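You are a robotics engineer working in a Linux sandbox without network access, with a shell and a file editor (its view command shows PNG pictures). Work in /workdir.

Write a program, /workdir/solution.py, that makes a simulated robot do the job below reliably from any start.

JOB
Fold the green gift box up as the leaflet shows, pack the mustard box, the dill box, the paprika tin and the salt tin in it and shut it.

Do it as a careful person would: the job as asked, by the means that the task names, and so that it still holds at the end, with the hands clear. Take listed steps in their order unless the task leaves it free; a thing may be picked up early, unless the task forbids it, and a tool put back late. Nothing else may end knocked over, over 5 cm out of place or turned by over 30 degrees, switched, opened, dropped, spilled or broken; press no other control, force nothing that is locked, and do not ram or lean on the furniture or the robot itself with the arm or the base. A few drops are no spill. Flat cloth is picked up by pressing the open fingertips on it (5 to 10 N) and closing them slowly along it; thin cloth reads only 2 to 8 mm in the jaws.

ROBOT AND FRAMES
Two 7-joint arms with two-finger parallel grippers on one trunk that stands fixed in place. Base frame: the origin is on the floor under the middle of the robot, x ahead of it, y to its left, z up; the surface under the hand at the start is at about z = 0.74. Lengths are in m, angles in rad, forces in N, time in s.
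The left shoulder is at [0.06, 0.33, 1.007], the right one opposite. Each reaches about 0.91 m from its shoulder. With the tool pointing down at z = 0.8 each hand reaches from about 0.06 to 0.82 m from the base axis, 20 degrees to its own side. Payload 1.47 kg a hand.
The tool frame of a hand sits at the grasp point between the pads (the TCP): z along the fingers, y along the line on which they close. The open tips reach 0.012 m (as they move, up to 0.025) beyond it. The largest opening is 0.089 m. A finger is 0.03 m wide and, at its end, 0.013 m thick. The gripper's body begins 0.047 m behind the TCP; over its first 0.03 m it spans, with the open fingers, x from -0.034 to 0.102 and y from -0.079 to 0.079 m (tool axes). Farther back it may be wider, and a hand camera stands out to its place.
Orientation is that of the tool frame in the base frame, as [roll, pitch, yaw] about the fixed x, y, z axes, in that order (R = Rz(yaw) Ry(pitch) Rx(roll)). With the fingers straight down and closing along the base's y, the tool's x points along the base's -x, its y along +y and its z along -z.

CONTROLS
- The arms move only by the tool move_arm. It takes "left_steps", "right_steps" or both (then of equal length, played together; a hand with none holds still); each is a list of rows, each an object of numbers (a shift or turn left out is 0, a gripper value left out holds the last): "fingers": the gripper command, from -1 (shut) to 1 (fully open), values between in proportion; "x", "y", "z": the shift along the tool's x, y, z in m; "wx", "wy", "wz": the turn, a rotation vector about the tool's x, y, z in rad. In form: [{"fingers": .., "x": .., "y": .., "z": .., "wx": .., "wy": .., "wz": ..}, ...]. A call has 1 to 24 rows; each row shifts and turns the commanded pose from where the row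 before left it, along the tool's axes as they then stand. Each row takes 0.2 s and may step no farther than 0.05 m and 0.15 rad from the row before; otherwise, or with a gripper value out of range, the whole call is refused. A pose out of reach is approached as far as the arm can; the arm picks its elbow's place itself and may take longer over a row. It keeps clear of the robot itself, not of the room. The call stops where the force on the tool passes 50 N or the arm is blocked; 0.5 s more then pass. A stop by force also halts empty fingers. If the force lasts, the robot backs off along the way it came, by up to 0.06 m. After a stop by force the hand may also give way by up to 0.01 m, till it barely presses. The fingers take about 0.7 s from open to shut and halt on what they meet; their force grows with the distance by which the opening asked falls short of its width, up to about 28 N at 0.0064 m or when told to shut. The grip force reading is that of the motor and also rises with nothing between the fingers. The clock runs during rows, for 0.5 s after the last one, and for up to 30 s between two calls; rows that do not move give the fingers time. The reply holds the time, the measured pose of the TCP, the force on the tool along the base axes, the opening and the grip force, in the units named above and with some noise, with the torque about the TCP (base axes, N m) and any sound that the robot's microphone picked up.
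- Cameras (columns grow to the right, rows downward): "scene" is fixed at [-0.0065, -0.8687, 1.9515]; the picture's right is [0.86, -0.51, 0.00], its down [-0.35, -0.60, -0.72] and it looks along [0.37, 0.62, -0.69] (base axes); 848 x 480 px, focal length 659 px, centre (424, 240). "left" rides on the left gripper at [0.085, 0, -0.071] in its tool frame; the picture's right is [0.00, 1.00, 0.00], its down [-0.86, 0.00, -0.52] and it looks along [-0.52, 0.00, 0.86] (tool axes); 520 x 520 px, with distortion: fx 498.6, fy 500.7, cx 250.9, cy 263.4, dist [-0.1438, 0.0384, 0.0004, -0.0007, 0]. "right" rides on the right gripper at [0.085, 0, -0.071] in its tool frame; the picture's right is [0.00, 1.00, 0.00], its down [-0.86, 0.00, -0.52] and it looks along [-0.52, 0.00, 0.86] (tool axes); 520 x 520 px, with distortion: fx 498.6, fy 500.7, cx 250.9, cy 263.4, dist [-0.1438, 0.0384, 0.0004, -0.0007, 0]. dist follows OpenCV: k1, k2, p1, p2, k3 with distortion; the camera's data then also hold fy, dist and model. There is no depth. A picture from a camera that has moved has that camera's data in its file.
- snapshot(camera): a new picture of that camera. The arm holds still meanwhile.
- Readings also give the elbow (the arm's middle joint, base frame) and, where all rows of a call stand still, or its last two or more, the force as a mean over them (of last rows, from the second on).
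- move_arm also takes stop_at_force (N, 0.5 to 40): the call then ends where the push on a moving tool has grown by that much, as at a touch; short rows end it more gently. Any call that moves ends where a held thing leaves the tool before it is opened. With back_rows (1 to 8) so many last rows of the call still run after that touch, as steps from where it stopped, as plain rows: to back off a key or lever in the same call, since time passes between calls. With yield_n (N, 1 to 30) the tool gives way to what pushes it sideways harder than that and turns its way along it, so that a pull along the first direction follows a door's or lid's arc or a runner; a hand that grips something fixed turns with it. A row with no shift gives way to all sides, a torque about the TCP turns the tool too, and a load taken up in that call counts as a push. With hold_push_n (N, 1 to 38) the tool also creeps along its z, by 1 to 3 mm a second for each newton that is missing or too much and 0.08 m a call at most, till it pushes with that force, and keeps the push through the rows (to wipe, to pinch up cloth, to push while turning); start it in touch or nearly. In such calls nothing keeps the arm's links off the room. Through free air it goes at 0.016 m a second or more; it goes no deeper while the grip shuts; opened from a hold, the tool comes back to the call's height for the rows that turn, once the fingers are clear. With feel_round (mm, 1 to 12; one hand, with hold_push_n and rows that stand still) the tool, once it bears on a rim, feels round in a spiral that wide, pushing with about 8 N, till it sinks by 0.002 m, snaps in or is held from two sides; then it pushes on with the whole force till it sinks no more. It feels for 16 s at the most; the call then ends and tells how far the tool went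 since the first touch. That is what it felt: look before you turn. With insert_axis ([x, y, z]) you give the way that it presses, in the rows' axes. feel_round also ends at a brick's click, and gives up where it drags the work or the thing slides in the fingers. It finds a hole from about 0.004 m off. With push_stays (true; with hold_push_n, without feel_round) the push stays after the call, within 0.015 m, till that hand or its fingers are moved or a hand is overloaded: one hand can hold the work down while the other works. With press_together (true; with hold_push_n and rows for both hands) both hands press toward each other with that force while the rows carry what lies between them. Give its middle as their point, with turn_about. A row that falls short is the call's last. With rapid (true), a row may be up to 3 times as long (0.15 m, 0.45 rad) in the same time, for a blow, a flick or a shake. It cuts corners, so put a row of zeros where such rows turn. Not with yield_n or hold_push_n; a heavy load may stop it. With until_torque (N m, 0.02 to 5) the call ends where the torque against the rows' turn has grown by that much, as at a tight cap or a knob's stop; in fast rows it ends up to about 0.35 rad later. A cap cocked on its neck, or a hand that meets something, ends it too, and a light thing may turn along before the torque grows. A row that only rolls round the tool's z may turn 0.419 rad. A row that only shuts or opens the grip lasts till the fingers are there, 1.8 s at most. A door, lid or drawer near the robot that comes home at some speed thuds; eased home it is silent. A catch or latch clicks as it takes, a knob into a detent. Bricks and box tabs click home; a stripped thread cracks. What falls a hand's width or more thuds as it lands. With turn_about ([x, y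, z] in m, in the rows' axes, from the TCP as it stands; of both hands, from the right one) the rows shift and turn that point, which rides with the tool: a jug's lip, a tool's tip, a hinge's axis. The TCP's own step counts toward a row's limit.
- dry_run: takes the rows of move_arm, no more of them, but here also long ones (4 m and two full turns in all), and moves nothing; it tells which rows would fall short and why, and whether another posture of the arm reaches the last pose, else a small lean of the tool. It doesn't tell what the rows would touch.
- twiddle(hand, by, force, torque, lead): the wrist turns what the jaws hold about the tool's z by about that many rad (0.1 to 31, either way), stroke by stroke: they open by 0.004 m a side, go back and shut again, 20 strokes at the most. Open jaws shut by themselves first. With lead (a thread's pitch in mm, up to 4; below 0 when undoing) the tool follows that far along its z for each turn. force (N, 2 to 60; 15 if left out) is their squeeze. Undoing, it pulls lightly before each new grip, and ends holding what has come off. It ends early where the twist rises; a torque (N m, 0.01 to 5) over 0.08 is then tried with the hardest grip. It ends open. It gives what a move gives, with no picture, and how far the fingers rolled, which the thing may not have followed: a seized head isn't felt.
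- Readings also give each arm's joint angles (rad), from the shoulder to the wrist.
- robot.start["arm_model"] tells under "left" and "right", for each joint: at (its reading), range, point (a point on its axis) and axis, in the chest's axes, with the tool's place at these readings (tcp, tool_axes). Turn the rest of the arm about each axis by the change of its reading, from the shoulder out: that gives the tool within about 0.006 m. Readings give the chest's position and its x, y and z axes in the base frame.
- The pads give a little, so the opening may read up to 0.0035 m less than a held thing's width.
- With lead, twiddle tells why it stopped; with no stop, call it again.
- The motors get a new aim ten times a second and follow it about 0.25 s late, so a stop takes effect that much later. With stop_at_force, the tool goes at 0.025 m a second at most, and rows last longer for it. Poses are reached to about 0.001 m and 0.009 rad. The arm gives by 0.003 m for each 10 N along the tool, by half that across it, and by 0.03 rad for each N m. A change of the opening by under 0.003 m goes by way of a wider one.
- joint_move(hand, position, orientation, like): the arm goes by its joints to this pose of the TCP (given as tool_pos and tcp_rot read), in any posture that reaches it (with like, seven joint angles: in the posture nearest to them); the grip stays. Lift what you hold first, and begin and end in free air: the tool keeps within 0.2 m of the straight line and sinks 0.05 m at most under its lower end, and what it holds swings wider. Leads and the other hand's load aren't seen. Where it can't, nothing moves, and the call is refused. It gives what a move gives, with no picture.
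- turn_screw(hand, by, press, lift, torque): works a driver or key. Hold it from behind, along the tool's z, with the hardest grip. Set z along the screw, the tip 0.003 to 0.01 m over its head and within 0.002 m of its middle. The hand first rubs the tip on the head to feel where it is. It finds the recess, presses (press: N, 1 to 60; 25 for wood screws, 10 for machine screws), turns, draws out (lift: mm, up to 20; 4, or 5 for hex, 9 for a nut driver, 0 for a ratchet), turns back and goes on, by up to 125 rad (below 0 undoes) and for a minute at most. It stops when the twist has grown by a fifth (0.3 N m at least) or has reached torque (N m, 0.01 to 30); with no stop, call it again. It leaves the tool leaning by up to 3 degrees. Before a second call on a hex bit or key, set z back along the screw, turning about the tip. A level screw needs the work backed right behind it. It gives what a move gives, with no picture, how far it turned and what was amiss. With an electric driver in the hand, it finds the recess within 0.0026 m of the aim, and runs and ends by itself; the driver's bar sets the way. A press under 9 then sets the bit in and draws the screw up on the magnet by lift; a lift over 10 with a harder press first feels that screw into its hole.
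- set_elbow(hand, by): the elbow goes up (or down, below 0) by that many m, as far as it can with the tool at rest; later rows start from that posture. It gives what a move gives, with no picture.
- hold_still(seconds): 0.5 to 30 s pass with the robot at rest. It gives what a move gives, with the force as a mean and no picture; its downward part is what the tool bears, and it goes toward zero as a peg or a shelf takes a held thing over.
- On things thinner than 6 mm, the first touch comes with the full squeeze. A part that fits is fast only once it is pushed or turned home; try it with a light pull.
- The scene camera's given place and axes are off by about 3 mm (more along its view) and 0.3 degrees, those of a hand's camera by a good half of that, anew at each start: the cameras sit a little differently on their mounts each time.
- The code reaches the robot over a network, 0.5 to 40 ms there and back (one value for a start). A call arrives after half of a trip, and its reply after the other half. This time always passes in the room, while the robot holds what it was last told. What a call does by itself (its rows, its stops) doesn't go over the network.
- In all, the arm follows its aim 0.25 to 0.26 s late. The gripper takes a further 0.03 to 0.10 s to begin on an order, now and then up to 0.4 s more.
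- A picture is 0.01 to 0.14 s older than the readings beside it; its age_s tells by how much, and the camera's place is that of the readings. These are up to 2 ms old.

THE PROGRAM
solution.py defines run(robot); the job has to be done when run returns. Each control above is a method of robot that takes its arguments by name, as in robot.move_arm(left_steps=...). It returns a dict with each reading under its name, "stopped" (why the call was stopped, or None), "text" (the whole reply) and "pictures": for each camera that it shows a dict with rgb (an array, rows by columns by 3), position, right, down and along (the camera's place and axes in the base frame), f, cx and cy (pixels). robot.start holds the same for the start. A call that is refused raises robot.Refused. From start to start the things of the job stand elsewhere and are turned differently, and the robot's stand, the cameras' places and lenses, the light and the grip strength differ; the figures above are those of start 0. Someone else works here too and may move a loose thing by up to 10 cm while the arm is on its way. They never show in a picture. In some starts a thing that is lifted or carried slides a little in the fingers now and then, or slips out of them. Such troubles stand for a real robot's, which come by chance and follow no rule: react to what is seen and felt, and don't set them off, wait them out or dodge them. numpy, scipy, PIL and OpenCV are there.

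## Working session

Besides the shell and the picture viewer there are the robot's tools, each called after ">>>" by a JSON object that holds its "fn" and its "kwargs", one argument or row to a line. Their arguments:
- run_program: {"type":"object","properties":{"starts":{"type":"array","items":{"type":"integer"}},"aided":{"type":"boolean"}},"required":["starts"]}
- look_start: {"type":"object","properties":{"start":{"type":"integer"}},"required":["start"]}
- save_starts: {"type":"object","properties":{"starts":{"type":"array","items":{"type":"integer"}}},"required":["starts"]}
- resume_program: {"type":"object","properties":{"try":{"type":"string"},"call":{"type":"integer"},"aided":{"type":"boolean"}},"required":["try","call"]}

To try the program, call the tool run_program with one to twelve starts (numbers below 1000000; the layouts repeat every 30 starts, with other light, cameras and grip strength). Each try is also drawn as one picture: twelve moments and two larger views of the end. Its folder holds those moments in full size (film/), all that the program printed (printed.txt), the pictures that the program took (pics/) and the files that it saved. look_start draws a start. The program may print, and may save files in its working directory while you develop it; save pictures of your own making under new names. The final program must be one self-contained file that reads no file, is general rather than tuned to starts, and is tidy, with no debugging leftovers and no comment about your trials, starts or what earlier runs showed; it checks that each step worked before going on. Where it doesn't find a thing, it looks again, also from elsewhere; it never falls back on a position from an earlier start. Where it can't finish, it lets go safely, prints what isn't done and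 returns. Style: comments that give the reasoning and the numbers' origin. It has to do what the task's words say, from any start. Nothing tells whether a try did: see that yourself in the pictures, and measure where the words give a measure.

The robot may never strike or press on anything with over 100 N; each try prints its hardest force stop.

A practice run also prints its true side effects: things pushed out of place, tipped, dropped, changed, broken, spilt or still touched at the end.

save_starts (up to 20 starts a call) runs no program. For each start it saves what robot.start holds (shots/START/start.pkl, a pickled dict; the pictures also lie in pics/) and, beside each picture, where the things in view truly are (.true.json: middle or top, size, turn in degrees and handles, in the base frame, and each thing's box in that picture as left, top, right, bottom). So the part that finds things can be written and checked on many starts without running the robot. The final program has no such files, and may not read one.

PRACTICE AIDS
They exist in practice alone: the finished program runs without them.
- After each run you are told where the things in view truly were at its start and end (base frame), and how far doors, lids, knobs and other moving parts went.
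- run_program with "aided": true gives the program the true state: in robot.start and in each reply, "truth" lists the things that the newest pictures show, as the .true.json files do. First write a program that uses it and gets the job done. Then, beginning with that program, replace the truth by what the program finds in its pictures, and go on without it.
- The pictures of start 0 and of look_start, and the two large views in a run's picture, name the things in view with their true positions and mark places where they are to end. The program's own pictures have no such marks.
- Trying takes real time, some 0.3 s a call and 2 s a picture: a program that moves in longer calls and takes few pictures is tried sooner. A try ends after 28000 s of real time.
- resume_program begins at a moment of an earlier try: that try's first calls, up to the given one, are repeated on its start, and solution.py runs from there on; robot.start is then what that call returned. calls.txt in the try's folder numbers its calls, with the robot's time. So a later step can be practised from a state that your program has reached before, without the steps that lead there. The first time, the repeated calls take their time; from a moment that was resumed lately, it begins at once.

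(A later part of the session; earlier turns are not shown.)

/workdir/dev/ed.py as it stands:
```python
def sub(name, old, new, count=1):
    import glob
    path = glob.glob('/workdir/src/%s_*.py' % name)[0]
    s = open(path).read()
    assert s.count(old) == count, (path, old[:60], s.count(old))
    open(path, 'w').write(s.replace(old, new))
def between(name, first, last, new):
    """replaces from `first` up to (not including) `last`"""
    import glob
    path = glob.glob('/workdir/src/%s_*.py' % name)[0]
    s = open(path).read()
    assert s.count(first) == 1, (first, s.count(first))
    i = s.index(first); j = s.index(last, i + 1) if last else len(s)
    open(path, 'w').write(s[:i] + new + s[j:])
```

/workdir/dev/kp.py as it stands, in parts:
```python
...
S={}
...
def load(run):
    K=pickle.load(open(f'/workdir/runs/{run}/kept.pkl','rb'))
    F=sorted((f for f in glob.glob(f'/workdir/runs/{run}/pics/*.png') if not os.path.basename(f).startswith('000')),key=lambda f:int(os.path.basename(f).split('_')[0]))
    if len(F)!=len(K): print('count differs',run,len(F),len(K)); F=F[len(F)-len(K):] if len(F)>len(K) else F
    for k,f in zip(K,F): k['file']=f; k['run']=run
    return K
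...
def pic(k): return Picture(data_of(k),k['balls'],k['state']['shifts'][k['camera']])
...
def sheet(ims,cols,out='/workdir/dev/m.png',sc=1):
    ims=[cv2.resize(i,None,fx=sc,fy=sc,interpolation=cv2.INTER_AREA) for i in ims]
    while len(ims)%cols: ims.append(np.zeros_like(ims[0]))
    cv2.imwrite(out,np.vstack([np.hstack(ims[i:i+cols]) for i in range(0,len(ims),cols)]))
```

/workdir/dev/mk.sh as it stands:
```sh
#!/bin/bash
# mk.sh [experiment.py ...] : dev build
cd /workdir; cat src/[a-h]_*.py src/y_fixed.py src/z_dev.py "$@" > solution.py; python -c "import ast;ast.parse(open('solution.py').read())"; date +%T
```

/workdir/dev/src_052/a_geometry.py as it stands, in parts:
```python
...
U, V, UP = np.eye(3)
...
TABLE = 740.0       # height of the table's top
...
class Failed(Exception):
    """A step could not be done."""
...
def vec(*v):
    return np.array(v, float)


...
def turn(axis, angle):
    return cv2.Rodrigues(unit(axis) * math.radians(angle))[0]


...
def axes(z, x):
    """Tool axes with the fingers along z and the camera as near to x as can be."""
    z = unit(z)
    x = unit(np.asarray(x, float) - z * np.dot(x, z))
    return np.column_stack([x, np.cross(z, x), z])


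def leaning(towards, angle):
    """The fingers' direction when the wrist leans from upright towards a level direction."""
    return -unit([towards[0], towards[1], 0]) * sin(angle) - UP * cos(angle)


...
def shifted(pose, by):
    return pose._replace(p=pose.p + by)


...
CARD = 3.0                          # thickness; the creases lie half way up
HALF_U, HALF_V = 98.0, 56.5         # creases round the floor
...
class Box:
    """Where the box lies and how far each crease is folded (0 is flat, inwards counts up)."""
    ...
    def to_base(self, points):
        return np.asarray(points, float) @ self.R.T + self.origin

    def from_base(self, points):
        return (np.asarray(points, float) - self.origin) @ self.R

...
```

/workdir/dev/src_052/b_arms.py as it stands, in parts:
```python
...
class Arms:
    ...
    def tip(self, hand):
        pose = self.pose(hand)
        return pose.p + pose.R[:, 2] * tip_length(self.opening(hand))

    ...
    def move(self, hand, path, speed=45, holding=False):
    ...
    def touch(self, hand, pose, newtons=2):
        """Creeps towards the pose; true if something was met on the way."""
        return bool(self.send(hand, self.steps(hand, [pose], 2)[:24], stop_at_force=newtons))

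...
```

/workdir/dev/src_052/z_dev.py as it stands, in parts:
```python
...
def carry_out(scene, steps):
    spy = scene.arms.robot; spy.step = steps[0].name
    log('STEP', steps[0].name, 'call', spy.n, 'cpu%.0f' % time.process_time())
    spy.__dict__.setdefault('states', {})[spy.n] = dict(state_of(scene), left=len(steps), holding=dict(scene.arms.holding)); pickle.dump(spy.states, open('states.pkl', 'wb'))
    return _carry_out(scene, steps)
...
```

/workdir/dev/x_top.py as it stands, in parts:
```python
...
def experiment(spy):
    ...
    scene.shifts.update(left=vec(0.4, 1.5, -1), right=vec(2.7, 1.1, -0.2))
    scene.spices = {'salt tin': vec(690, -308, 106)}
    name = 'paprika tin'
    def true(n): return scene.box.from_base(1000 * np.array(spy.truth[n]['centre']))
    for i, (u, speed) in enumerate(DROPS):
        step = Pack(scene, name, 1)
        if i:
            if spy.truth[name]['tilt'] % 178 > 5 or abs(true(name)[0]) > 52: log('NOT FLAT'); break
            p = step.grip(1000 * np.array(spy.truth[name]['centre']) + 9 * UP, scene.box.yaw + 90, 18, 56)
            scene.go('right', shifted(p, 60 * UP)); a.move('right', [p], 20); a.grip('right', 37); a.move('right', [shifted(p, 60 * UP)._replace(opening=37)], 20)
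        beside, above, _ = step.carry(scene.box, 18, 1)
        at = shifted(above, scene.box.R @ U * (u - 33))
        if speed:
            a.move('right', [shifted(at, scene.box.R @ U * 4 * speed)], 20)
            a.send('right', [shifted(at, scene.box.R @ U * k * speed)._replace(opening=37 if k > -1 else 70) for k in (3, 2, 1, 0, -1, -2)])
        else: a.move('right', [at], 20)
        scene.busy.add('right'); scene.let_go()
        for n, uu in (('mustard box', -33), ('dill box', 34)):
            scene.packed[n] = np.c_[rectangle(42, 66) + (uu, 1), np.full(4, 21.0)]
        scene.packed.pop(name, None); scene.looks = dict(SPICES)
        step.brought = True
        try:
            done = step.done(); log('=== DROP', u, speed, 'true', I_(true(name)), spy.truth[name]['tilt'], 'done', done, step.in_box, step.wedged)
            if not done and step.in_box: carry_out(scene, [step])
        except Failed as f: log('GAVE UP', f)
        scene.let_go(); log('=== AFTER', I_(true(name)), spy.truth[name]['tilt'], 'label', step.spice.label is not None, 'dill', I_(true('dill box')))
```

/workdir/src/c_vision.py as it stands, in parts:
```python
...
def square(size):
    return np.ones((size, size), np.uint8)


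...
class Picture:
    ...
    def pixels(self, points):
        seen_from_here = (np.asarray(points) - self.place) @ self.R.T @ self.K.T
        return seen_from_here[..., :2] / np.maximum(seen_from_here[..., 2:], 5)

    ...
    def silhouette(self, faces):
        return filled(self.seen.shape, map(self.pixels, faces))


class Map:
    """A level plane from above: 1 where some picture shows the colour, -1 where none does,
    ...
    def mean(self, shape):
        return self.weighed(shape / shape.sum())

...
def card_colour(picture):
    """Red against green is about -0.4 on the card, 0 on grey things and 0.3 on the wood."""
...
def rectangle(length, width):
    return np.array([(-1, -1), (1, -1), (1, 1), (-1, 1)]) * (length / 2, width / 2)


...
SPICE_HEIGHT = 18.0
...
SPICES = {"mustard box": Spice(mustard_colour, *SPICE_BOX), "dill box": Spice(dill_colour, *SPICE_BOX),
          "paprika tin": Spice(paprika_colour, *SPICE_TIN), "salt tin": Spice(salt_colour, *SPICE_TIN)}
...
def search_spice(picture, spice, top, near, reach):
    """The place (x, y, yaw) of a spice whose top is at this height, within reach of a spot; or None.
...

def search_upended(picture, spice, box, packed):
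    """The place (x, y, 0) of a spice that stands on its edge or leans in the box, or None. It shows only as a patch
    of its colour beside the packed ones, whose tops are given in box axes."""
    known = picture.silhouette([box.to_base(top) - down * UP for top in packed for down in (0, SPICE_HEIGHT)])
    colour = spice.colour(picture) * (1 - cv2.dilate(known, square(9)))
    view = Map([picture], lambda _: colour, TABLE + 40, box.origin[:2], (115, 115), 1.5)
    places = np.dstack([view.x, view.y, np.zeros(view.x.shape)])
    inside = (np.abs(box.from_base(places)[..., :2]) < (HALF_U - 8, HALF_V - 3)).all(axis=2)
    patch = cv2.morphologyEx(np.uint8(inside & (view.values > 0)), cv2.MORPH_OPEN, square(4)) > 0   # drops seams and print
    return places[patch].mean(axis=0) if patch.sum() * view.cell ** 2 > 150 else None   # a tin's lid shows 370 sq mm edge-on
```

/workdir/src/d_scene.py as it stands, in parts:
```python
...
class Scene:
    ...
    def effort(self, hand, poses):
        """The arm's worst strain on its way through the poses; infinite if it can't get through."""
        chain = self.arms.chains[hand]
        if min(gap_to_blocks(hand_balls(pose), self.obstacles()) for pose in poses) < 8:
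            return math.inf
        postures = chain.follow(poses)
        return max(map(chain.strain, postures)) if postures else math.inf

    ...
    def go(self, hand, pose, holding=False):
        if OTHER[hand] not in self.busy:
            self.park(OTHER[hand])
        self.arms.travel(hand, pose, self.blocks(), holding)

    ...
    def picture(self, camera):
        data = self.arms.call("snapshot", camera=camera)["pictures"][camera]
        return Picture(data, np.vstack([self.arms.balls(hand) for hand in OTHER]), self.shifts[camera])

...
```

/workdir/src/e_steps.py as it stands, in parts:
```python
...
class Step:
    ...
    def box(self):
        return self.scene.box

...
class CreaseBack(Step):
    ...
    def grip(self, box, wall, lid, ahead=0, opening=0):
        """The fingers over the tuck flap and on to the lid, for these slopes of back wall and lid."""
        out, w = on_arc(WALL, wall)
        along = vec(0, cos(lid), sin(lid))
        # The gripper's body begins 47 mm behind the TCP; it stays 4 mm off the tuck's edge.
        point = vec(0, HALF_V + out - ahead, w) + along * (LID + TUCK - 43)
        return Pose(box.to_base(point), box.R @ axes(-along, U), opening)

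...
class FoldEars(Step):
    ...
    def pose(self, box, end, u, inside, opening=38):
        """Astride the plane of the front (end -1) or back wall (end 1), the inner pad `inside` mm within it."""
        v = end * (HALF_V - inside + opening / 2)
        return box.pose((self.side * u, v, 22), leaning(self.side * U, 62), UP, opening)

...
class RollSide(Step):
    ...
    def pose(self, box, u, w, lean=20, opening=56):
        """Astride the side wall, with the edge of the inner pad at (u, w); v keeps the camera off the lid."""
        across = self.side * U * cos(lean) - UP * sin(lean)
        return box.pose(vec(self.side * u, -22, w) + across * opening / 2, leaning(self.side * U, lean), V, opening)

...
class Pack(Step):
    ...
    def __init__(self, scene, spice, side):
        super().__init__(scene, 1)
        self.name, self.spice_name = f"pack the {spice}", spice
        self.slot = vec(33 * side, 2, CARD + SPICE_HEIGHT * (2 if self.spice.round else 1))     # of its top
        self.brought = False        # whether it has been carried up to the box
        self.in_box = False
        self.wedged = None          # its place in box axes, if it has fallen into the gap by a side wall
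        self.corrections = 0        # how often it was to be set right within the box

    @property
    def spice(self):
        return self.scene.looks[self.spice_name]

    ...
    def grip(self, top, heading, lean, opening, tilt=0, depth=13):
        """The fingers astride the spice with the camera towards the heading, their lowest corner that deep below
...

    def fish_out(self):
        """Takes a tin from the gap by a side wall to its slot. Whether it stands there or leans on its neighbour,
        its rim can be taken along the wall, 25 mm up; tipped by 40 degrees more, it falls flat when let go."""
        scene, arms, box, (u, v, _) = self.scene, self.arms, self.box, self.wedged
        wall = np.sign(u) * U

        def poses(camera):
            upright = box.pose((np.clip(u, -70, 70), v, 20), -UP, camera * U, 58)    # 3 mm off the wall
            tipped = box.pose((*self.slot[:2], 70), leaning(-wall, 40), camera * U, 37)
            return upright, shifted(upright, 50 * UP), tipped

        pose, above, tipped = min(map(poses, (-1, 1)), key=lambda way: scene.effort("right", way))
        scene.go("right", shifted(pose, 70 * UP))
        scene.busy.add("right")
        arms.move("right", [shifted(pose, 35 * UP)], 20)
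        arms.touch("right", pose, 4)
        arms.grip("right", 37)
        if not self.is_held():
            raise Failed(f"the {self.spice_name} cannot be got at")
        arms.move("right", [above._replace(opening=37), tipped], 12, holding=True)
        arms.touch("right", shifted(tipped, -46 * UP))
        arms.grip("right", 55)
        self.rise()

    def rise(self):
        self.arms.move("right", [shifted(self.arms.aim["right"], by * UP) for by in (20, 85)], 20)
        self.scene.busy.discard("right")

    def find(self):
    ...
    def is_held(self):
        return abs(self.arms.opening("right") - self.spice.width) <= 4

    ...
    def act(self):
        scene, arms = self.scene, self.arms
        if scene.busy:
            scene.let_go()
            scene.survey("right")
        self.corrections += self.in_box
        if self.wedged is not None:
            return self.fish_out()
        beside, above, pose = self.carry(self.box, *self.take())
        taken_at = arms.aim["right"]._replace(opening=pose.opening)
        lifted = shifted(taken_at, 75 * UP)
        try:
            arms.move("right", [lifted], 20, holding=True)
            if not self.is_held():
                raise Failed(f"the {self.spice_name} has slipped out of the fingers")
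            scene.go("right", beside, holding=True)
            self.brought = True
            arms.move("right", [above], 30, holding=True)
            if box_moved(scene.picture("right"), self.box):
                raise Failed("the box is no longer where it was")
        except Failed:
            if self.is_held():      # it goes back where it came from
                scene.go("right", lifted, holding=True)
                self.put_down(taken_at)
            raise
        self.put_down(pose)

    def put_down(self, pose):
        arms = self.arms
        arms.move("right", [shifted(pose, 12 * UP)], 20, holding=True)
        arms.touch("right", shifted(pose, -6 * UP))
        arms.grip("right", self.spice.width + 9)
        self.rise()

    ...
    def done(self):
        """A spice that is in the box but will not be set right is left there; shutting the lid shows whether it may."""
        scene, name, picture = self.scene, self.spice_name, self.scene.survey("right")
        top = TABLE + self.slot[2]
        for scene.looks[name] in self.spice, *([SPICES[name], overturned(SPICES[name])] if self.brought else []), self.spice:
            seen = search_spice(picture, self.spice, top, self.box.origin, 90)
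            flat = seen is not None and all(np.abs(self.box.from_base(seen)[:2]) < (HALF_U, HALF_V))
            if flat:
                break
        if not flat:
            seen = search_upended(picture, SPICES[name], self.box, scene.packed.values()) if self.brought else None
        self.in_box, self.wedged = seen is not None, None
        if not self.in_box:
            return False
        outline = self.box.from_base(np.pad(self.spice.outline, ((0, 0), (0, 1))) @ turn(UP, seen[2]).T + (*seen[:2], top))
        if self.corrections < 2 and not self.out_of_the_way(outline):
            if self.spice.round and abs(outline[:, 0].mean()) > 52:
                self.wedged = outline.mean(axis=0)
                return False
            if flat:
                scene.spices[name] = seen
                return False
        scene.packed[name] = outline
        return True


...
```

>>> {"fn": "resume_program", "kwargs": {
  "try": "052_start144",
  "call": 317,
  "aided": true
}}

```text
start 144: the program crashed; ended at 594 s after 1 calls; force stops 0; side effects: paprika tin is still touched; picture: runs/055_start144/film.png
truly, at the start (base frame, m): green gift box middle [0.534, 0.258, 0.741], turned -84.0 degrees; mustard box middle [0.62, -0.336, 0.753], turned 115.0 degrees; green gift box inside top [0.538, 0.258, 0.743], turned -84.0 degrees; dill box middle [0.646, -0.196, 0.753], turned 115.0 degrees; paprika tin middle [0.575, -0.224, 0.753], turned 106.0 degrees; salt tin middle [0.69, -0.308, 0.753], turned 106.0 degrees; seasoning tray middle [0.633, -0.266, 0.746], turned 112.0 degrees; green gift box right front ear middle [0.46, 0.13, 0.741], turned to -0.0 degrees (shut 90.0, open 0.0); green gift box front wall middle [0.447,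 0.249, 0.741], turned to 0.0 degrees (shut 90.0, open 0.0); green gift box right outer wall middle [0.546, 0.129, 0.741], turned to -0.0 degrees (shut 90.0, open 0.0); green gift box right wall top middle [0.549, 0.096, 0.741], turned to 0.0 degrees (shut 90.0, open 0.0); green gift box right inner wall middle [0.553, 0.063, 0.741], turned to 0.0 degrees (shut 90.0, open 0.0); green gift box right back ear middle [0.631, 0.147, 0.741], turned to 0.0 degrees (shut 90.0, open 0.0); green gift box left front ear middle [0.437, 0.369, 0.741], turned to -0.0 degrees (shut 90.0, open 0.0); green gift box back wall middle [0.62, 0.266, 0.741], turned to -0.0 degrees (shut 90.0, open 0.0); green gift box left outer wall middle [0.521, 0.386, 0.741], turned to -0.0 degrees (shut 90.0, open 0.0)
truly, at the end (base frame, m): green gift box middle [0.48, 0.203, 0.741], turned -77.0 degrees; mustard box middle [0.471, 0.233, 0.752], turned -167.0 degrees; green gift box inside top [0.484, 0.204, 0.743], turned -77.0 degrees; dill box middle [0.484, 0.166, 0.752], turned 14.0 degrees; paprika tin middle [0.491, 0.151, 0.829], turned 0.0 degrees; salt tin middle [0.69, -0.308, 0.753], turned 106.0 degrees; green gift box right wall top middle [0.501, 0.11, 0.803], turned to 81.1 degrees (shut 90.0, open 0.0); green gift box right inner wall middle [0.5, 0.114, 0.774], turned to 98.2 degrees (shut 90.0, open 0.0); green gift box right outer wall middle [0.502, 0.107, 0.772], turned to 89.6 degrees (shut 90.0, open 0.0); green gift box right front ear middle [0.469, 0.103, 0.772], turned to 89.5 degrees (shut 90.0, open 0.0); green gift box front wall middle [0.423, 0.19, 0.772], turned to 86.8 degrees (shut 90.0, open 0.0); green gift box lid middle [0.566, 0.223, 0.846], turned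 to -38.2 degrees (shut 90.0, open 0.0); green gift box right lid wing middle [0.591, 0.116, 0.847], turned to 0.1 degrees (shut 90.0, open 0.0); green gift box back wall middle [0.534, 0.215, 0.772], turned to 91.0 degrees (shut 90.0, open 0.0); green gift box tuck flap middle [0.614, 0.234, 0.911], turned to 0.3 degrees (shut 90.0, open 0.0); green gift box left front ear middle [0.426, 0.29, 0.772], turned to 85.8 degrees (shut 90.0, open 0.0)
truly, parts that move: green gift box right front ear turns from 90 (shut) to 0 (open) degrees: -0 at the start, -0 to 89.5 on the way, 89.5 at the end; green gift box front wall turns from 90 (shut) to 0 (open) degrees: 0 at the start, 0 to 86.8 on the way, 86.8 at the end; green gift box right outer wall turns from 90 (shut) to 0 (open) degrees: -0 at the start, -0 to 89.6 on the way, 89.6 at the end; green gift box right wall top turns from 90 (shut) to 0 (open) degrees: 0 at the start, 0 to 81.1 on the way, 81.1 at the end; green gift box right inner wall turns from 90 (shut) to 0 (open) degrees: 0 at the start, 0 to 98.2 on the way, 98.2 at the end; green gift box right back ear turns from 90 (shut) to 0 (open) degrees: 0 at the start, 0 to 0 on the way, 0 at the end; green gift box left front ear turns from 90 (shut) to 0 (open) degrees: -0 at the start, -0 to 85.8 on the way, 85.8 at the end; green gift box back wall turns from 90 (shut) to 0 (open) degrees: -0 at the start, -0 to 91 on the way, 91 at the end
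Traceback (most recent call last):
  File "solution.py", line 2187, in run
    try: (experiment if 'experiment' in globals() else _run)(spy)
         ~~~~~~~~~~~~~~~~~~~~~~~~~~~~~~~~~~~~~~~~~~~~~~~~~~~^^^^^
  File "solution.py", line 2221, in experiment
    else: a.move('right', [at], 20)
          ~~~~~~^^^^^^^^^^^^^^^^^^^
  File "solution.py", line 414, in move
    self.bear(hand, stopped, holding)
    ~~~~~~~~~^^^^^^^^^^^^^^^^^^^^^^^^
  File "solution.py", line 408, in bear
    raise Failed(f"the {hand} hand was {stopped}")
<run_path>.Failed: the right hand was sent out of its reach
```

```bash
cd /workdir; grep -E "===|fish|FAILED|GAVE|NOT|PACKED|STOP" runs/055_start144/log.txt | cut -c1-150 | head -60
```

```text
FAILED the right hand was sent out of its reach
```

```bash
cd /workdir; sed -i 's/scene.box.yaw + 90, 18, 56/scene.box.yaw - 90, -12, 56/; s/step.carry(scene.box, 18, 1)/step.carry(scene.box, -12, -1)/' dev/x_top.py; dev/mk.sh dev/x_top.py
```

```text
03:29:30
```

>>> {"fn": "resume_program", "kwargs": {
  "try": "052_start144",
  "call": 317,
  "aided": true
}}

```text
start 144: the program ran to its end; ended at 600 s after 6 calls; force stops 0; side effects: none; picture: runs/056_start144/film.png
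truly, at the start (base frame, m): green gift box middle [0.534, 0.258, 0.741], turned -84.0 degrees; mustard box middle [0.62, -0.336, 0.753], turned 115.0 degrees; green gift box inside top [0.538, 0.258, 0.743], turned -84.0 degrees; dill box middle [0.646, -0.196, 0.753], turned 115.0 degrees; paprika tin middle [0.575, -0.224, 0.753], turned 106.0 degrees; salt tin middle [0.69, -0.308, 0.753], turned 106.0 degrees; seasoning tray middle [0.633, -0.266, 0.746], turned 112.0 degrees; green gift box right front ear middle [0.46, 0.13, 0.741], turned to -0.0 degrees (shut 90.0, open 0.0); green gift box front wall middle [0.447, 0.249, 0.741], turned to 0.0 degrees (shut 90.0, open 0.0); green gift box right outer wall middle [0.546, 0.129, 0.741], turned to -0.0 degrees (shut 90.0, open 0.0); green gift box right wall top middle [0.549, 0.096, 0.741], turned to 0.0 degrees (shut 90.0, open 0.0); green gift box right inner wall middle [0.553, 0.063, 0.741], turned to 0.0 degrees (shut 90.0, open 0.0); green gift box right back ear middle [0.631, 0.147, 0.741], turned to 0.0 degrees (shut 90.0, open 0.0); green gift box left front ear middle [0.437, 0.369, 0.741], turned to -0.0 degrees (shut 90.0, open 0.0); green gift box back wall middle [0.62, 0.266, 0.741], turned to -0.0 degrees (shut 90.0, open 0.0); green gift box left outer wall middle [0.521, 0.386, 0.741], turned to -0.0 degrees (shut 90.0, open 0.0)
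truly, at the end (base frame, m): green gift box middle [0.48, 0.203, 0.741], turned -77.0 degrees; mustard box middle [0.471, 0.233, 0.752], turned -167.0 degrees; green gift box inside top [0.484, 0.204, 0.743], turned -77.0 degrees; dill box middle [0.484, 0.168, 0.752], turned 14.0 degrees; paprika tin middle [0.497, 0.142, 0.767], turned 86.0 degrees; salt tin middle [0.69, -0.308, 0.753], turned 106.0 degrees; green gift box left lid wing middle [0.542, 0.329, 0.847], turned to 0.2 degrees (shut 90.0, open 0.0); green gift box tuck flap middle [0.614, 0.234, 0.911], turned to 0.3 degrees (shut 90.0, open 0.0); green gift box left inner wall middle [0.455, 0.312, 0.806], turned to 49.8 degrees (shut 90.0, open 0.0); green gift box left wall top middle [0.449, 0.339, 0.789], turned to 56.4 degrees (shut 90.0, open 0.0); green gift box left outer wall middle [0.453, 0.319, 0.764], turned to 46.3 degrees (shut 90.0, open 0.0); green gift box left front ear middle [0.426, 0.29, 0.772], turned to 85.8 degrees (shut 90.0, open 0.0); green gift box left back ear middle [0.489, 0.303, 0.77], turned to 87.6 degrees (shut 90.0, open 0.0); green gift box lid middle [0.566, 0.223, 0.846], turned to -38.2 degrees (shut 90.0, open 0.0); green gift box right lid wing middle [0.591, 0.116, 0.847], turned to 0.1 degrees (shut 90.0, open 0.0); green gift box front wall middle [0.423, 0.19, 0.772], turned to 86.8 degrees (shut 90.0, open 0.0)
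truly, parts that move: green gift box right front ear turns from 90 (shut) to 0 (open) degrees: -0 at the start, -0 to -0 on the way, -0 at the end; green gift box front wall turns from 90 (shut) to 0 (open) degrees: 0 at the start, 0 to 86.8 on the way, 86.8 at the end; green gift box right outer wall turns from 90 (shut) to 0 (open) degrees: -0 at the start, -0 to 89.6 on the way, 89.6 at the end; green gift box right wall top turns from 90 (shut) to 0 (open) degrees: 0 at the start, 0 to 81.1 on the way, 81.1 at the end; green gift box right inner wall turns from 90 (shut) to 0 (open) degrees: 0 at the start, 0 to 98.2 on the way, 98.2 at the end; green gift box right back ear turns from 90 (shut) to 0 (open) degrees: 0 at the start, 0 to 0 on the way, 0 at the end; green gift box left front ear turns from 90 (shut) to 0 (open) degrees: -0 at the start, -0 to 85.8 on the way, 85.8 at the end; green gift box back wall turns from 90 (shut) to 0 (open) degrees: -0 at the start, -0 to 91 on the way, 91 at the end
```

```bash
cd /workdir; grep -E "===|fish|FAILED|GAVE|NOT|PACKED|STOP" runs/056_start144/log.txt | cut -c1-150 | head -70
```

```text
PACKED paprika tin False False 63,3,27,73,118
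=== DROP 82 0 true 63,4,27 118 done False False None
=== AFTER 63,4,27 118 label True dill 35,-2,12
NOT FLAT
```

```bash
cd /workdir/dev; python - <<'EOF'
from ed import *
between('c','def search_upended',None,'''def search_upended(picture, box, packed):
    """The place (x, y, 0) of a spice that stands on its edge or leans in the box, or None. It shows as a patch
    that is neither card nor one of the packed spices, whose tops are given in box axes."""
    known = picture.silhouette([box.to_base(top) - down * UP for top in packed for down in (0, SPICE_HEIGHT)])
    strange = (1 - card_colour(picture)) * (1 - cv2.dilate(known, square(7)))
    view = Map([picture], lambda _: strange, TABLE + 35, box.origin[:2], (115, 115), 1.5)
    places = np.dstack([view.x, view.y, np.zeros(view.x.shape)])
    inside = (np.abs(box.from_base(places)[..., :2]) < (HALF_U - 8, HALF_V - 3)).all(axis=2)
    patch = cv2.morphologyEx(np.uint8(inside & (view.values > 0)), cv2.MORPH_OPEN, square(5)) > 0   # drops the seams
    return places[patch].mean(axis=0) if patch.sum() * view.cell ** 2 > 250 else None   # a tin's edge is 830 sq mm
''')
sub('e','search_upended(picture, SPICES[name], self.box,','search_upended(picture, self.box,')
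EOF
cat > t_up.py <<'EOF'
from kp import *
def area(picture,box,packed):
    known = picture.silhouette([box.to_base(top) - down * UP for top in packed for down in (0, SPICE_HEIGHT)])
    strange = (1 - card_colour(picture)) * (1 - cv2.dilate(known, square(7)))
    view = Map([picture], lambda _: strange, TABLE + 35, box.origin[:2], (115, 115), 1.5)
    places = np.dstack([view.x, view.y, np.zeros(view.x.shape)])
    inside = (np.abs(box.from_base(places)[..., :2]) < (HALF_U - 8, HALF_V - 3)).all(axis=2)
    return cv2.morphologyEx(np.uint8(inside & (view.values > 0)), cv2.MORPH_OPEN, square(5)).sum()*2.25, strange
packed=[np.c_[rectangle(42, 66) + (uu, 1), np.full(4, 21.0)] for uu in (-33,34)]
ims=[]
for run,i in (('054_start144',0),('054_start144',1),('056_start144',0)):
    k=load(run)[i]; p=pic(k); B=Box(*k['result']); a,st=area(p,B,packed); r=search_upended(p,B,packed)
    print(run,a,r is not None and B.from_base(r),B.from_base(1000*np.array(k['truth']['paprika tin']['centre'])))
    c=p.pixels(B.origin).astype(int); sl=np.s_[c[1]-130:c[1]+130,c[0]-130:c[0]+130]
    ims+=[np.clip(p.rgb[...,::-1]*1.5,0,255).astype(np.uint8)[sl],np.dstack([(st*255).astype(np.uint8)]*3)[sl]]
sheet(ims,6,sc=0.8)
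A=[]
for d in sorted(glob.glob('/workdir/runs/05[01]_*')):
    packed={}
    for k in load(os.path.basename(d)):
        if k['step'] and k['step'].startswith('pack') and 'done' in k['via'] and 'result' in k:
            p=pic(k); name=k['step'][9:]; sp=SPICES[name]; B=Box(*k['result']); top=TABLE+CARD+18*(1+sp.round)
            seen=search_spice(p,sp,top,B.origin,90)
            if seen is not None and all(np.abs(B.from_base(seen)[:2])<(HALF_U,HALF_V)):
                packed[name]=B.from_base(np.pad(sp.outline, ((0, 0), (0, 1))) @ turn(UP, seen[2]).T + (*seen[:2], top))
            A.append(area(p,B,list(packed.values()))[0])
print(len(A),np.sort(A)[-8:])
EOF
OMP_NUM_THREADS=1 python t_up.py
```

```text
054_start144 738.0 [  76.7    0.7 -740. ] [77.8  1.2 26. ]
054_start144 0.0 False [65.4  2.  24. ]Traceback (most recent call last):
  File "/workdir/dev/t_up.py", line 12, in <module>
    k=load(run)[i]; p=pic(k); B=Box(*k['result']); a,st=area(p,B,packed); r=search_upended(p,B,packed)
                                     ~^^^^^^^^^^
KeyError: 'result'
```

View /workdir/dev/m.png

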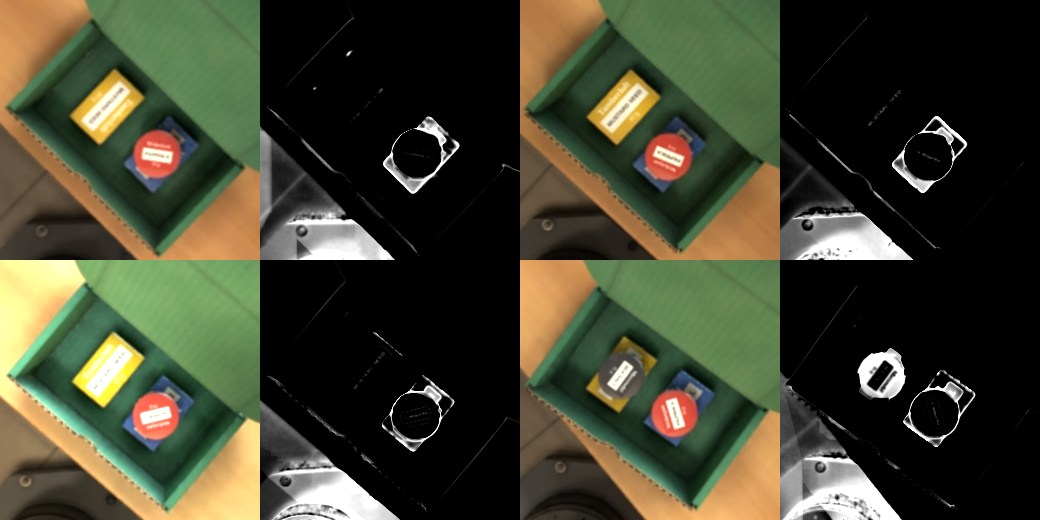

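```bash
cd /workdir/dev; sed -i "s/B=Box(\*k\['result'\]); a,st/B=Box(*k.get('result',k['state']['box'])); a,st/" t_up.py; OMP_NUM_THREADS=1 python t_up.py
```

```text
054_start144 738.0 [  76.7    0.7 -740. ] [77.8  1.2 26. ]
054_start144 0.0 False [65.4  2.  24. ]
056_start144 0.0 False [63.5  3.8 27. ]
93 [0. 0. 0. 0. 0. 0. 0. 0.]
```

View /workdir/dev/m.png

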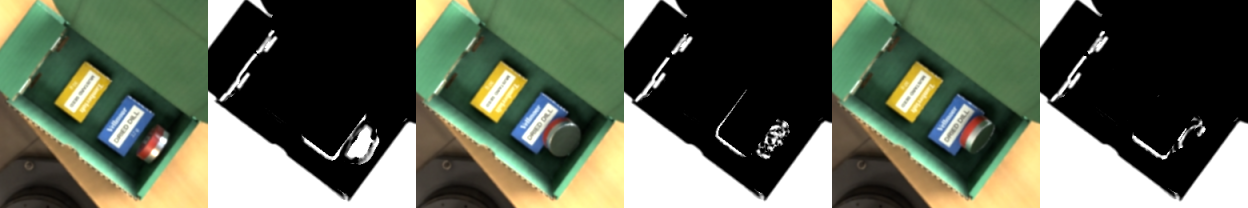

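```bash
cd /workdir/dev; cat > t_up3.py <<'EOF'
from kp import *
def area(picture,box,packed,th):
    known = picture.silhouette([box.to_base(top) - down * UP for top in packed for down in (0, SPICE_HEIGHT)])
    strange = np.float32((picture.red_green > th) | (picture.green_blue < -0.04)) * (1 - cv2.dilate(known, square(7)))
    view = Map([picture], lambda _: strange, TABLE + 35, box.origin[:2], (115, 115), 1.5)
    places = np.dstack([view.x, view.y, np.zeros(view.x.shape)])
    inside = (np.abs(box.from_base(places)[..., :2]) < (HALF_U - 8, HALF_V - 3)).all(axis=2)
    patch=cv2.morphologyEx(np.uint8(inside & (view.values > 0)), cv2.MORPH_OPEN, square(5))>0
    return patch.sum()*2.25, patch.any() and box.from_base(places[patch].mean(axis=0))[:2]
TH=(-0.22,-0.28,-0.34,-0.4)
packed=[np.c_[rectangle(42, 66) + (uu, 1), np.full(4, 21.0)] for uu in (-33,34)]
for run,i in (('054_start144',0),('054_start144',1),('056_start144',0)):
    k=load(run)[i]; p=pic(k); B=Box(*k.get('result',k['state']['box']))
    def at(q): x,y=p.pixels(B.to_base(q)).round().astype(int); return '%.2f'%p.red_green[y-2:y+3,x-2:x+3].mean()
    print([area(p,B,packed,t) for t in TH], 'tin',at((72,2,33)),'floor',at((0,-40,3)),at((-70,0,3)),at((75,-40,3)),'lid',at((0,100,115)))
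A=[];F=[]
for d in sorted(glob.glob('/workdir/runs/05[01]_*')):
    packed={}
    for k in load(os.path.basename(d)):
        if k['step'] and k['step'].startswith('pack') and 'done' in k['via'] and 'result' in k:
            p=pic(k); name=k['step'][9:]; sp=SPICES[name]; B=Box(*k['result']); top=TABLE+CARD+18*(1+sp.round)
            seen=search_spice(p,sp,top,B.origin,90)
            if seen is not None and all(np.abs(B.from_base(seen)[:2])<(HALF_U,HALF_V)):
                packed[name]=B.from_base(np.pad(sp.outline, ((0, 0), (0, 1))) @ turn(UP, seen[2]).T + (*seen[:2], top))
            A.append([area(p,B,list(packed.values()),t)[0] for t in TH]); F.append(float(at((-70,0,3))))
print(np.sort(A,axis=0)[-5:], min(F), max(F))
EOF
OMP_NUM_THREADS=1 python t_up3.py
```

```text
[(np.float64(1206.0), array([76.2,  1. ])), (np.float64(1242.0), array([76. ,  1.2])), (np.float64(1273.5), array([75.9,  1.2])), (np.float64(1444.5), array([59.9,  3.9]))] tin 0.81 floor -0.49 -0.49 -0.60 lid -0.33
[(np.float64(1057.5), array([69.7,  2.6])), (np.float64(1122.75), array([70.4,  2.4])), (np.float64(1156.5), array([70.6,  2.7])), (np.float64(1329.75), array([55.7,  5.7]))] tin -0.12 floor -0.49 -0.48 -0.54 lid -0.32
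[(np.float64(56.25), array([62. , -9.2])), (np.float64(285.75), array([62.3,  7.2])), (np.float64(771.75), array([67.2,  3.7])), (np.float64(972.0), array([55.5,  7. ]))] tin -0.32 floor -0.48 -0.49 -0.56 lid -0.32
[[   0.     0.   589.5 7508.2]
 [   0.     0.   672.8 8131.5]
 [   0.     0.  2427.8 8221.5]
 [   0.     0.  2711.2 8451. ]
 [   0.     0.  2974.5 9249.8]] -0.53 -0.38
```

```bash
cd /workdir/dev; python - <<'EOF'
from ed import *
between('c','def search_upended',None,'''def search_upended(picture, box, packed):
    """The place (x, y, 0) of a spice that stands on its edge or leans in the box, or None. It shows as a patch
    that is neither card nor one of the packed spices, whose tops are given in box axes."""
    known = picture.silhouette([box.to_base(top) - down * UP for top in packed for down in (0, SPICE_HEIGHT)])
    hollow = picture.silhouette([box.to_base(np.c_[rectangle(176, 106), np.full(4, 35)])]) > cv2.dilate(known, square(7))
    # A tin's metal mirrors the card, but is less green than that by 0.17 or more.
    strange = picture.red_green > np.median(picture.red_green[hollow]) + STRANGE
    patch = cv2.morphologyEx(np.uint8(hollow & (strange | (picture.green_blue < -0.04))), cv2.MORPH_OPEN, square(9))
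    view = Map([picture], lambda _: np.float32(patch), TABLE + 35, box.origin[:2], (115, 115), 1.5)
    cells = view.values > 0
    AREA.append(cells.sum() * view.cell ** 2)
    if cells.sum() * view.cell ** 2 < 400:      # a tin shows 830 square mm edge-on
        return None
    return vec(view.x[cells].mean(), view.y[cells].mean(), 0)
''')
EOF
cat > t_up3.py <<'EOF'
from kp import *
S['AREA']=AREA=[]
def area(picture,box,packed,th):
    S['STRANGE']=th; r=search_upended(picture,box,packed); return round(AREA[-1]), r is not None and box.from_base(r)[:2]
TH=(0.1,0.125,0.15,0.18)
packed=[np.c_[rectangle(42, 66) + (uu, 1), np.full(4, 21.0)] for uu in (-33,34)]
for run,i in (('054_start144',0),('054_start144',1),('056_start144',0)):
    k=load(run)[i]; p=pic(k); B=Box(*k.get('result',k['state']['box']))
    print([area(p,B,packed,t) for t in TH])
A=[]
for d in sorted(glob.glob('/workdir/runs/05[01]_*')):
    packed={}
    for k in load(os.path.basename(d)):
        if k['step'] and k['step'].startswith('pack') and 'done' in k['via'] and 'result' in k:
            p=pic(k); name=k['step'][9:]; sp=SPICES[name]; B=Box(*k['result']); top=TABLE+CARD+18*(1+sp.round)
            seen=search_spice(p,sp,top,B.origin,90)
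            if seen is not None and all(np.abs(B.from_base(seen)[:2])<(HALF_U,HALF_V)):
                packed[name]=B.from_base(np.pad(sp.outline, ((0, 0), (0, 1))) @ turn(UP, seen[2]).T + (*seen[:2], top))
            A.append([area(p,B,list(packed.values()),t)[0] for t in TH])
print(np.sort(A,axis=0)[-5:])
EOF
OMP_NUM_THREADS=1 python t_up3.py
```

```text
[(1224, array([75.3,  1.3])), (1195, array([75.4,  1.4])), (1190, array([75.4,  1.4])), (1174, array([75.4,  1.2]))]
[(1156, array([70.9,  2.5])), (1141, array([70.8,  2.7])), (1130, array([70.7,  2.7])), (1114, array([70.6,  2.5]))]
[(857, array([67.9,  5.1])), (846, array([68. ,  5.3])), (398, False), (0, False)]
[[  0   0   0   0]
 [628 126   0   0]
 [756 346   0   0]
 [842 392   0   0]
 [904 400   0   0]]
```

```bash
cd /workdir/dev; python - <<'EOF'
from ed import *
sub('c','+ STRANGE','+ 0.135')
sub('c','''    AREA.append(cells.sum() * view.cell ** 2)
''','')
sub('c','is less green than that by 0.17 or more.','is less green than that by 0.15 or more.')
sub('c','< 400:      # a tin','< 450:      # a tin')
EOF
cd ..; dev/mk.sh dev/x_top.py
```

```text
03:33:55
```

>>> {"fn": "resume_program", "kwargs": {
  "try": "052_start144",
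  "call": 317,
  "aided": true
}}

```text
start 144: the program ran to its end; ended at 600 s after 6 calls; force stops 0; side effects: none; picture: runs/057_start144/film.png
truly, at the start (base frame, m): green gift box middle [0.534, 0.258, 0.741], turned -84.0 degrees; mustard box middle [0.62, -0.336, 0.753], turned 115.0 degrees; green gift box inside top [0.538, 0.258, 0.743], turned -84.0 degrees; dill box middle [0.646, -0.196, 0.753], turned 115.0 degrees; paprika tin middle [0.575, -0.224, 0.753], turned 106.0 degrees; salt tin middle [0.69, -0.308, 0.753], turned 106.0 degrees; seasoning tray middle [0.633, -0.266, 0.746], turned 112.0 degrees; green gift box right front ear middle [0.46, 0.13, 0.741], turned to -0.0 degrees (shut 90.0, open 0.0); green gift box front wall middle [0.447, 0.249, 0.741], turned to 0.0 degrees (shut 90.0, open 0.0); green gift box right outer wall middle [0.546, 0.129, 0.741], turned to -0.0 degrees (shut 90.0, open 0.0); green gift box right wall top middle [0.549, 0.096, 0.741], turned to 0.0 degrees (shut 90.0, open 0.0); green gift box right inner wall middle [0.553, 0.063, 0.741], turned to 0.0 degrees (shut 90.0, open 0.0); green gift box right back ear middle [0.631, 0.147, 0.741], turned to 0.0 degrees (shut 90.0, open 0.0); green gift box left front ear middle [0.437, 0.369, 0.741], turned to -0.0 degrees (shut 90.0, open 0.0); green gift box back wall middle [0.62, 0.266, 0.741], turned to -0.0 degrees (shut 90.0, open 0.0); green gift box left outer wall middle [0.521, 0.386, 0.741], turned to -0.0 degrees (shut 90.0, open 0.0)
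truly, at the end (base frame, m): green gift box middle [0.48, 0.203, 0.741], turned -77.0 degrees; mustard box middle [0.471, 0.233, 0.752], turned -167.0 degrees; green gift box inside top [0.484, 0.204, 0.743], turned -77.0 degrees; dill box middle [0.484, 0.168, 0.752], turned 14.0 degrees; paprika tin middle [0.497, 0.142, 0.767], turned 86.0 degrees; salt tin middle [0.69, -0.308, 0.753], turned 106.0 degrees; green gift box left lid wing middle [0.542, 0.329, 0.847], turned to 0.2 degrees (shut 90.0, open 0.0); green gift box tuck flap middle [0.614, 0.234, 0.911], turned to 0.3 degrees (shut 90.0, open 0.0); green gift box left inner wall middle [0.455, 0.312, 0.806], turned to 49.8 degrees (shut 90.0, open 0.0); green gift box left wall top middle [0.449, 0.339, 0.789], turned to 56.4 degrees (shut 90.0, open 0.0); green gift box left outer wall middle [0.453, 0.319, 0.764], turned to 46.3 degrees (shut 90.0, open 0.0); green gift box left front ear middle [0.426, 0.29, 0.772], turned to 85.8 degrees (shut 90.0, open 0.0); green gift box left back ear middle [0.489, 0.303, 0.77], turned to 87.6 degrees (shut 90.0, open 0.0); green gift box lid middle [0.566, 0.223, 0.846], turned to -38.2 degrees (shut 90.0, open 0.0); green gift box right lid wing middle [0.591, 0.116, 0.847], turned to 0.1 degrees (shut 90.0, open 0.0); green gift box front wall middle [0.423, 0.19, 0.772], turned to 86.8 degrees (shut 90.0, open 0.0)
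truly, parts that move: green gift box right front ear turns from 90 (shut) to 0 (open) degrees: -0 at the start, -0 to -0 on the way, -0 at the end; green gift box front wall turns from 90 (shut) to 0 (open) degrees: 0 at the start, 0 to 86.8 on the way, 86.8 at the end; green gift box right outer wall turns from 90 (shut) to 0 (open) degrees: -0 at the start, -0 to 89.6 on the way, 89.6 at the end; green gift box right wall top turns from 90 (shut) to 0 (open) degrees: 0 at the start, 0 to 81.1 on the way, 81.1 at the end; green gift box right inner wall turns from 90 (shut) to 0 (open) degrees: 0 at the start, 0 to 98.2 on the way, 98.2 at the end; green gift box right back ear turns from 90 (shut) to 0 (open) degrees: 0 at the start, 0 to 0 on the way, 0 at the end; green gift box left front ear turns from 90 (shut) to 0 (open) degrees: -0 at the start, -0 to 85.8 on the way, 85.8 at the end; green gift box back wall turns from 90 (shut) to 0 (open) degrees: -0 at the start, -0 to 91 on the way, 91 at the end
```

```bash
cd /workdir; grep -E "===|fish|FAILED|GAVE|NOT|PACKED|STOP" runs/057_start144/log.txt | cut -c1-130 | head -70
```

```text
PACKED paprika tin False False 63,3,27,73,118
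=== DROP 82 0 true 63,4,27 118 done False False None
=== AFTER 63,4,27 118 label True dill 35,-2,12
NOT FLAT
```

```bash
cd /workdir; cp dev/src_052/[cde]_*.py src/; cd dev; python - <<'EOF'
from ed import *
sub('e','''        self.in_box = False
''','''        self.in_box = False
        self.wedged = False         # whether it may have fallen into the gap by the right wall
        self.fished = False         # whether it has been set in its slot from there
''')
sub('e','''        self.corrections += self.in_box
''','''        if self.wedged:
            return self.fish_out()
        self.corrections += self.in_box
''')
sub('e','''                self.put_down(taken_at)
''','''                self.put_down(taken_at)
            else:       # the hand stops up to 40 mm after the slip
                self.wedged = self.spice.round and self.box.from_base(arms.tip("right"))[0] < HALF_U
''')
sub('e','''    def put_down(self, pose):
''','''    def fish_out(self):
        """Takes a tin from the gap by the right wall to its slot. Its metal mirrors the card there, so it is felt for.

        Whether it stands on its edge or leans on its neighbour, its rim can be taken along the wall, 25 mm up.
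        Tipped by 40 degrees more, it falls flat when it is let go."""
        scene, arms, box, squeeze = self.scene, self.arms, self.box, self.spice.width - 9

        def poses(camera):
            upright = box.pose((70, self.slot[1], 20), -UP, camera * U, self.spice.width + 14)      # 3 mm off the wall
            return upright, box.pose((*self.slot[:2], 70), leaning(-U, 40), camera * U, squeeze)

        self.wedged = False
        upright, tipped = min(map(poses, (-1, 1)), key=lambda way: scene.effort("right", way))
        scene.go("right", shifted(upright, 70 * UP))
        scene.busy.add("right")
        arms.move("right", [shifted(upright, 47 * UP)], 20)
        arms.touch("right", upright, 4)
        arms.grip("right", squeeze)
        if not self.is_held():
            raise Failed(f"the {self.spice_name} is not in the gap by the wall")
        arms.move("right", [shifted(upright, 50 * UP)._replace(opening=squeeze), tipped], 12, holding=True)
        self.fished = arms.touch("right", shifted(tipped, -47 * UP))
        arms.grip("right", self.spice.width + 9)
        self.rise()
        scene.spices.pop(self.spice_name, None)

    def put_down(self, pose):
''')
sub('e','''            return False
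        return self.in_box
''','''            return False
        return self.in_box or self.fished       # a tin that was fished out may lie with its label down
''')
s=open('x_top.py').read()
a=s.index("        for n, uu in"); b=s.index("        try:")
s=s[:a]+"        step.wedged = True; scene.looks = dict(SPICES)\n"+s[b:]
s=s.replace("if not done and step.in_box: carry_out(scene, [step])","if not done and true(name)[0] < 95: carry_out(scene, [step])")
open('x_top.py','w').write(s)
EOF
cd ..; dev/mk.sh dev/x_top.py
```

```text
03:35:15
```

>>> {"fn": "resume_program", "kwargs": {
  "try": "052_start144",
  "call": 317,
  "aided": true
}}

```text
start 144: the program crashed; ended at 620 s after 20 calls; force stops 0; side effects: none; picture: runs/058_start144/film.png
truly, at the start (base frame, m): green gift box middle [0.534, 0.258, 0.741], turned -84.0 degrees; mustard box middle [0.62, -0.336, 0.753], turned 115.0 degrees; green gift box inside top [0.538, 0.258, 0.743], turned -84.0 degrees; dill box middle [0.646, -0.196, 0.753], turned 115.0 degrees; paprika tin middle [0.575, -0.224, 0.753], turned 106.0 degrees; salt tin middle [0.69, -0.308, 0.753], turned 106.0 degrees; seasoning tray middle [0.633, -0.266, 0.746], turned 112.0 degrees; green gift box right front ear middle [0.46, 0.13, 0.741], turned to -0.0 degrees (shut 90.0, open 0.0); green gift box front wall middle [0.447, 0.249, 0.741], turned to 0.0 degrees (shut 90.0, open 0.0); green gift box right outer wall middle [0.546, 0.129, 0.741], turned to -0.0 degrees (shut 90.0, open 0.0); green gift box right wall top middle [0.549, 0.096, 0.741], turned to 0.0 degrees (shut 90.0, open 0.0); green gift box right inner wall middle [0.553, 0.063, 0.741], turned to 0.0 degrees (shut 90.0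, open 0.0); green gift box right back ear middle [0.631, 0.147, 0.741], turned to 0.0 degrees (shut 90.0, open 0.0); green gift box left front ear middle [0.437, 0.369, 0.741], turned to -0.0 degrees (shut 90.0, open 0.0); green gift box back wall middle [0.62, 0.266, 0.741], turned to -0.0 degrees (shut 90.0, open 0.0); green gift box left outer wall middle [0.521, 0.386, 0.741], turned to -0.0 degrees (shut 90.0, open 0.0)
truly, at the end (base frame, m): green gift box middle [0.481, 0.203, 0.741], turned -77.0 degrees; mustard box middle [0.471, 0.233, 0.752], turned -166.0 degrees; green gift box inside top [0.484, 0.204, 0.743], turned -77.0 degrees; dill box middle [0.485, 0.169, 0.752], turned 15.0 degrees; paprika tin middle [0.49, 0.177, 0.77], turned 92.0 degrees; salt tin middle [0.69, -0.308, 0.753], turned 106.0 degrees; green gift box right wall top middle [0.502, 0.11, 0.803], turned to 81.1 degrees (shut 90.0, open 0.0); green gift box right inner wall middle [0.501, 0.114, 0.774], turned to 98.2 degrees (shut 90.0, open 0.0); green gift box right outer wall middle [0.503, 0.107, 0.772], turned to 89.6 degrees (shut 90.0, open 0.0); green gift box right front ear middle [0.47, 0.103, 0.772], turned to 89.5 degrees (shut 90.0, open 0.0); green gift box right back ear middle [0.533, 0.117, 0.77], turned to 89.5 degrees (shut 90.0, open 0.0); green gift box front wall middle [0.424, 0.189, 0.772], turned to 86.7 degrees (shut 90.0, open 0.0); green gift box back wall middle [0.535, 0.216, 0.772], turned to 90.4 degrees (shut 90.0, open 0.0); green gift box lid middle [0.571, 0.224, 0.843], turned to -42.7 degrees (shut 90.0, open 0.0); green gift box right lid wing middle [0.597, 0.117, 0.844], turned to 0.1 degrees (shut 90.0, open 0.0); green gift box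 left front ear middle [0.426, 0.289, 0.772], turned to 85.8 degrees (shut 90.0, open 0.0)
truly, parts that move: green gift box right front ear turns from 90 (shut) to 0 (open) degrees: -0 at the start, -0 to 89.5 on the way, 89.5 at the end; green gift box front wall turns from 90 (shut) to 0 (open) degrees: 0 at the start, 0 to 86.8 on the way, 86.7 at the end; green gift box right outer wall turns from 90 (shut) to 0 (open) degrees: -0 at the start, -0 to 89.6 on the way, 89.6 at the end; green gift box right wall top turns from 90 (shut) to 0 (open) degrees: 0 at the start, 0 to 81.1 on the way, 81.1 at the end; green gift box right inner wall turns from 90 (shut) to 0 (open) degrees: 0 at the start, 0 to 98.2 on the way, 98.2 at the end; green gift box right back ear turns from 90 (shut) to 0 (open) degrees: 0 at the start, 0 to 89.5 on the way, 89.5 at the end; green gift box left front ear turns from 90 (shut) to 0 (open) degrees: -0 at the start, -0 to 85.8 on the way, 85.8 at the end; green gift box back wall turns from 90 (shut) to 0 (open) degrees: -0 at the start, -0 to 91 on the way, 90.4 at the end
Traceback (most recent call last):
  File "solution.py", line 2163, in run
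    try: (experiment if 'experiment' in globals() else _run)(spy)
         ~~~~~~~~~~~~~~~~~~~~~~~~~~~~~~~~~~~~~~~~~~~~~~~~~~~^^^^^
  File "solution.py", line 2204, in experiment
    scene.let_go(); log('=== AFTER', I_(true(name)), spy.truth[name]['tilt'], 'label', step.spice.label is not None, 'dill', I_(true('dill box')))
    ~~~~~~~~~~~~^^
  File "solution.py", line 954, in let_go
    raise Failed("a hand cannot be drawn back")
<run_path>.Failed: a hand cannot be drawn back
```

```bash
cd /workdir; grep -E "===|fish|FAILED|GAVE|NOT|PACKED|STOP" runs/058_start144/log.txt | grep -v -E "swing|grip:.*o60" | cut -c1-110 | head -70
```

```text
PACKED paprika tin False False 63,3,27,73,118
=== DROP 82 0 true 63,5,27 118 done False False True
9 t604 move<fish_out:1696 r 70,2,67 F 1,-1,0 o59 H0 box 0,2,0,0 
10 t610 touch<fish_out:1696 r 69,2,23 F 0,0,1 o59 H0 box 0,2,0,0 l=-47
12 t613 move<fish_out:1696 r 49,3,67 F 1,0,0 o46 H-1 box 0,3,0,0 p@41,2,69/142 l=-43
FAILED the right hand was sent out of its reach
FAILED the right hand was sent out of its reach
FAILED the right hand was sent out of its reach
FAILED a hand cannot be drawn back
GAVE UP a hand cannot be drawn back
FAILED the right hand was sent out of its reach
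FAILED the right hand was sent out of its reach
FAILED a hand cannot be drawn back
```

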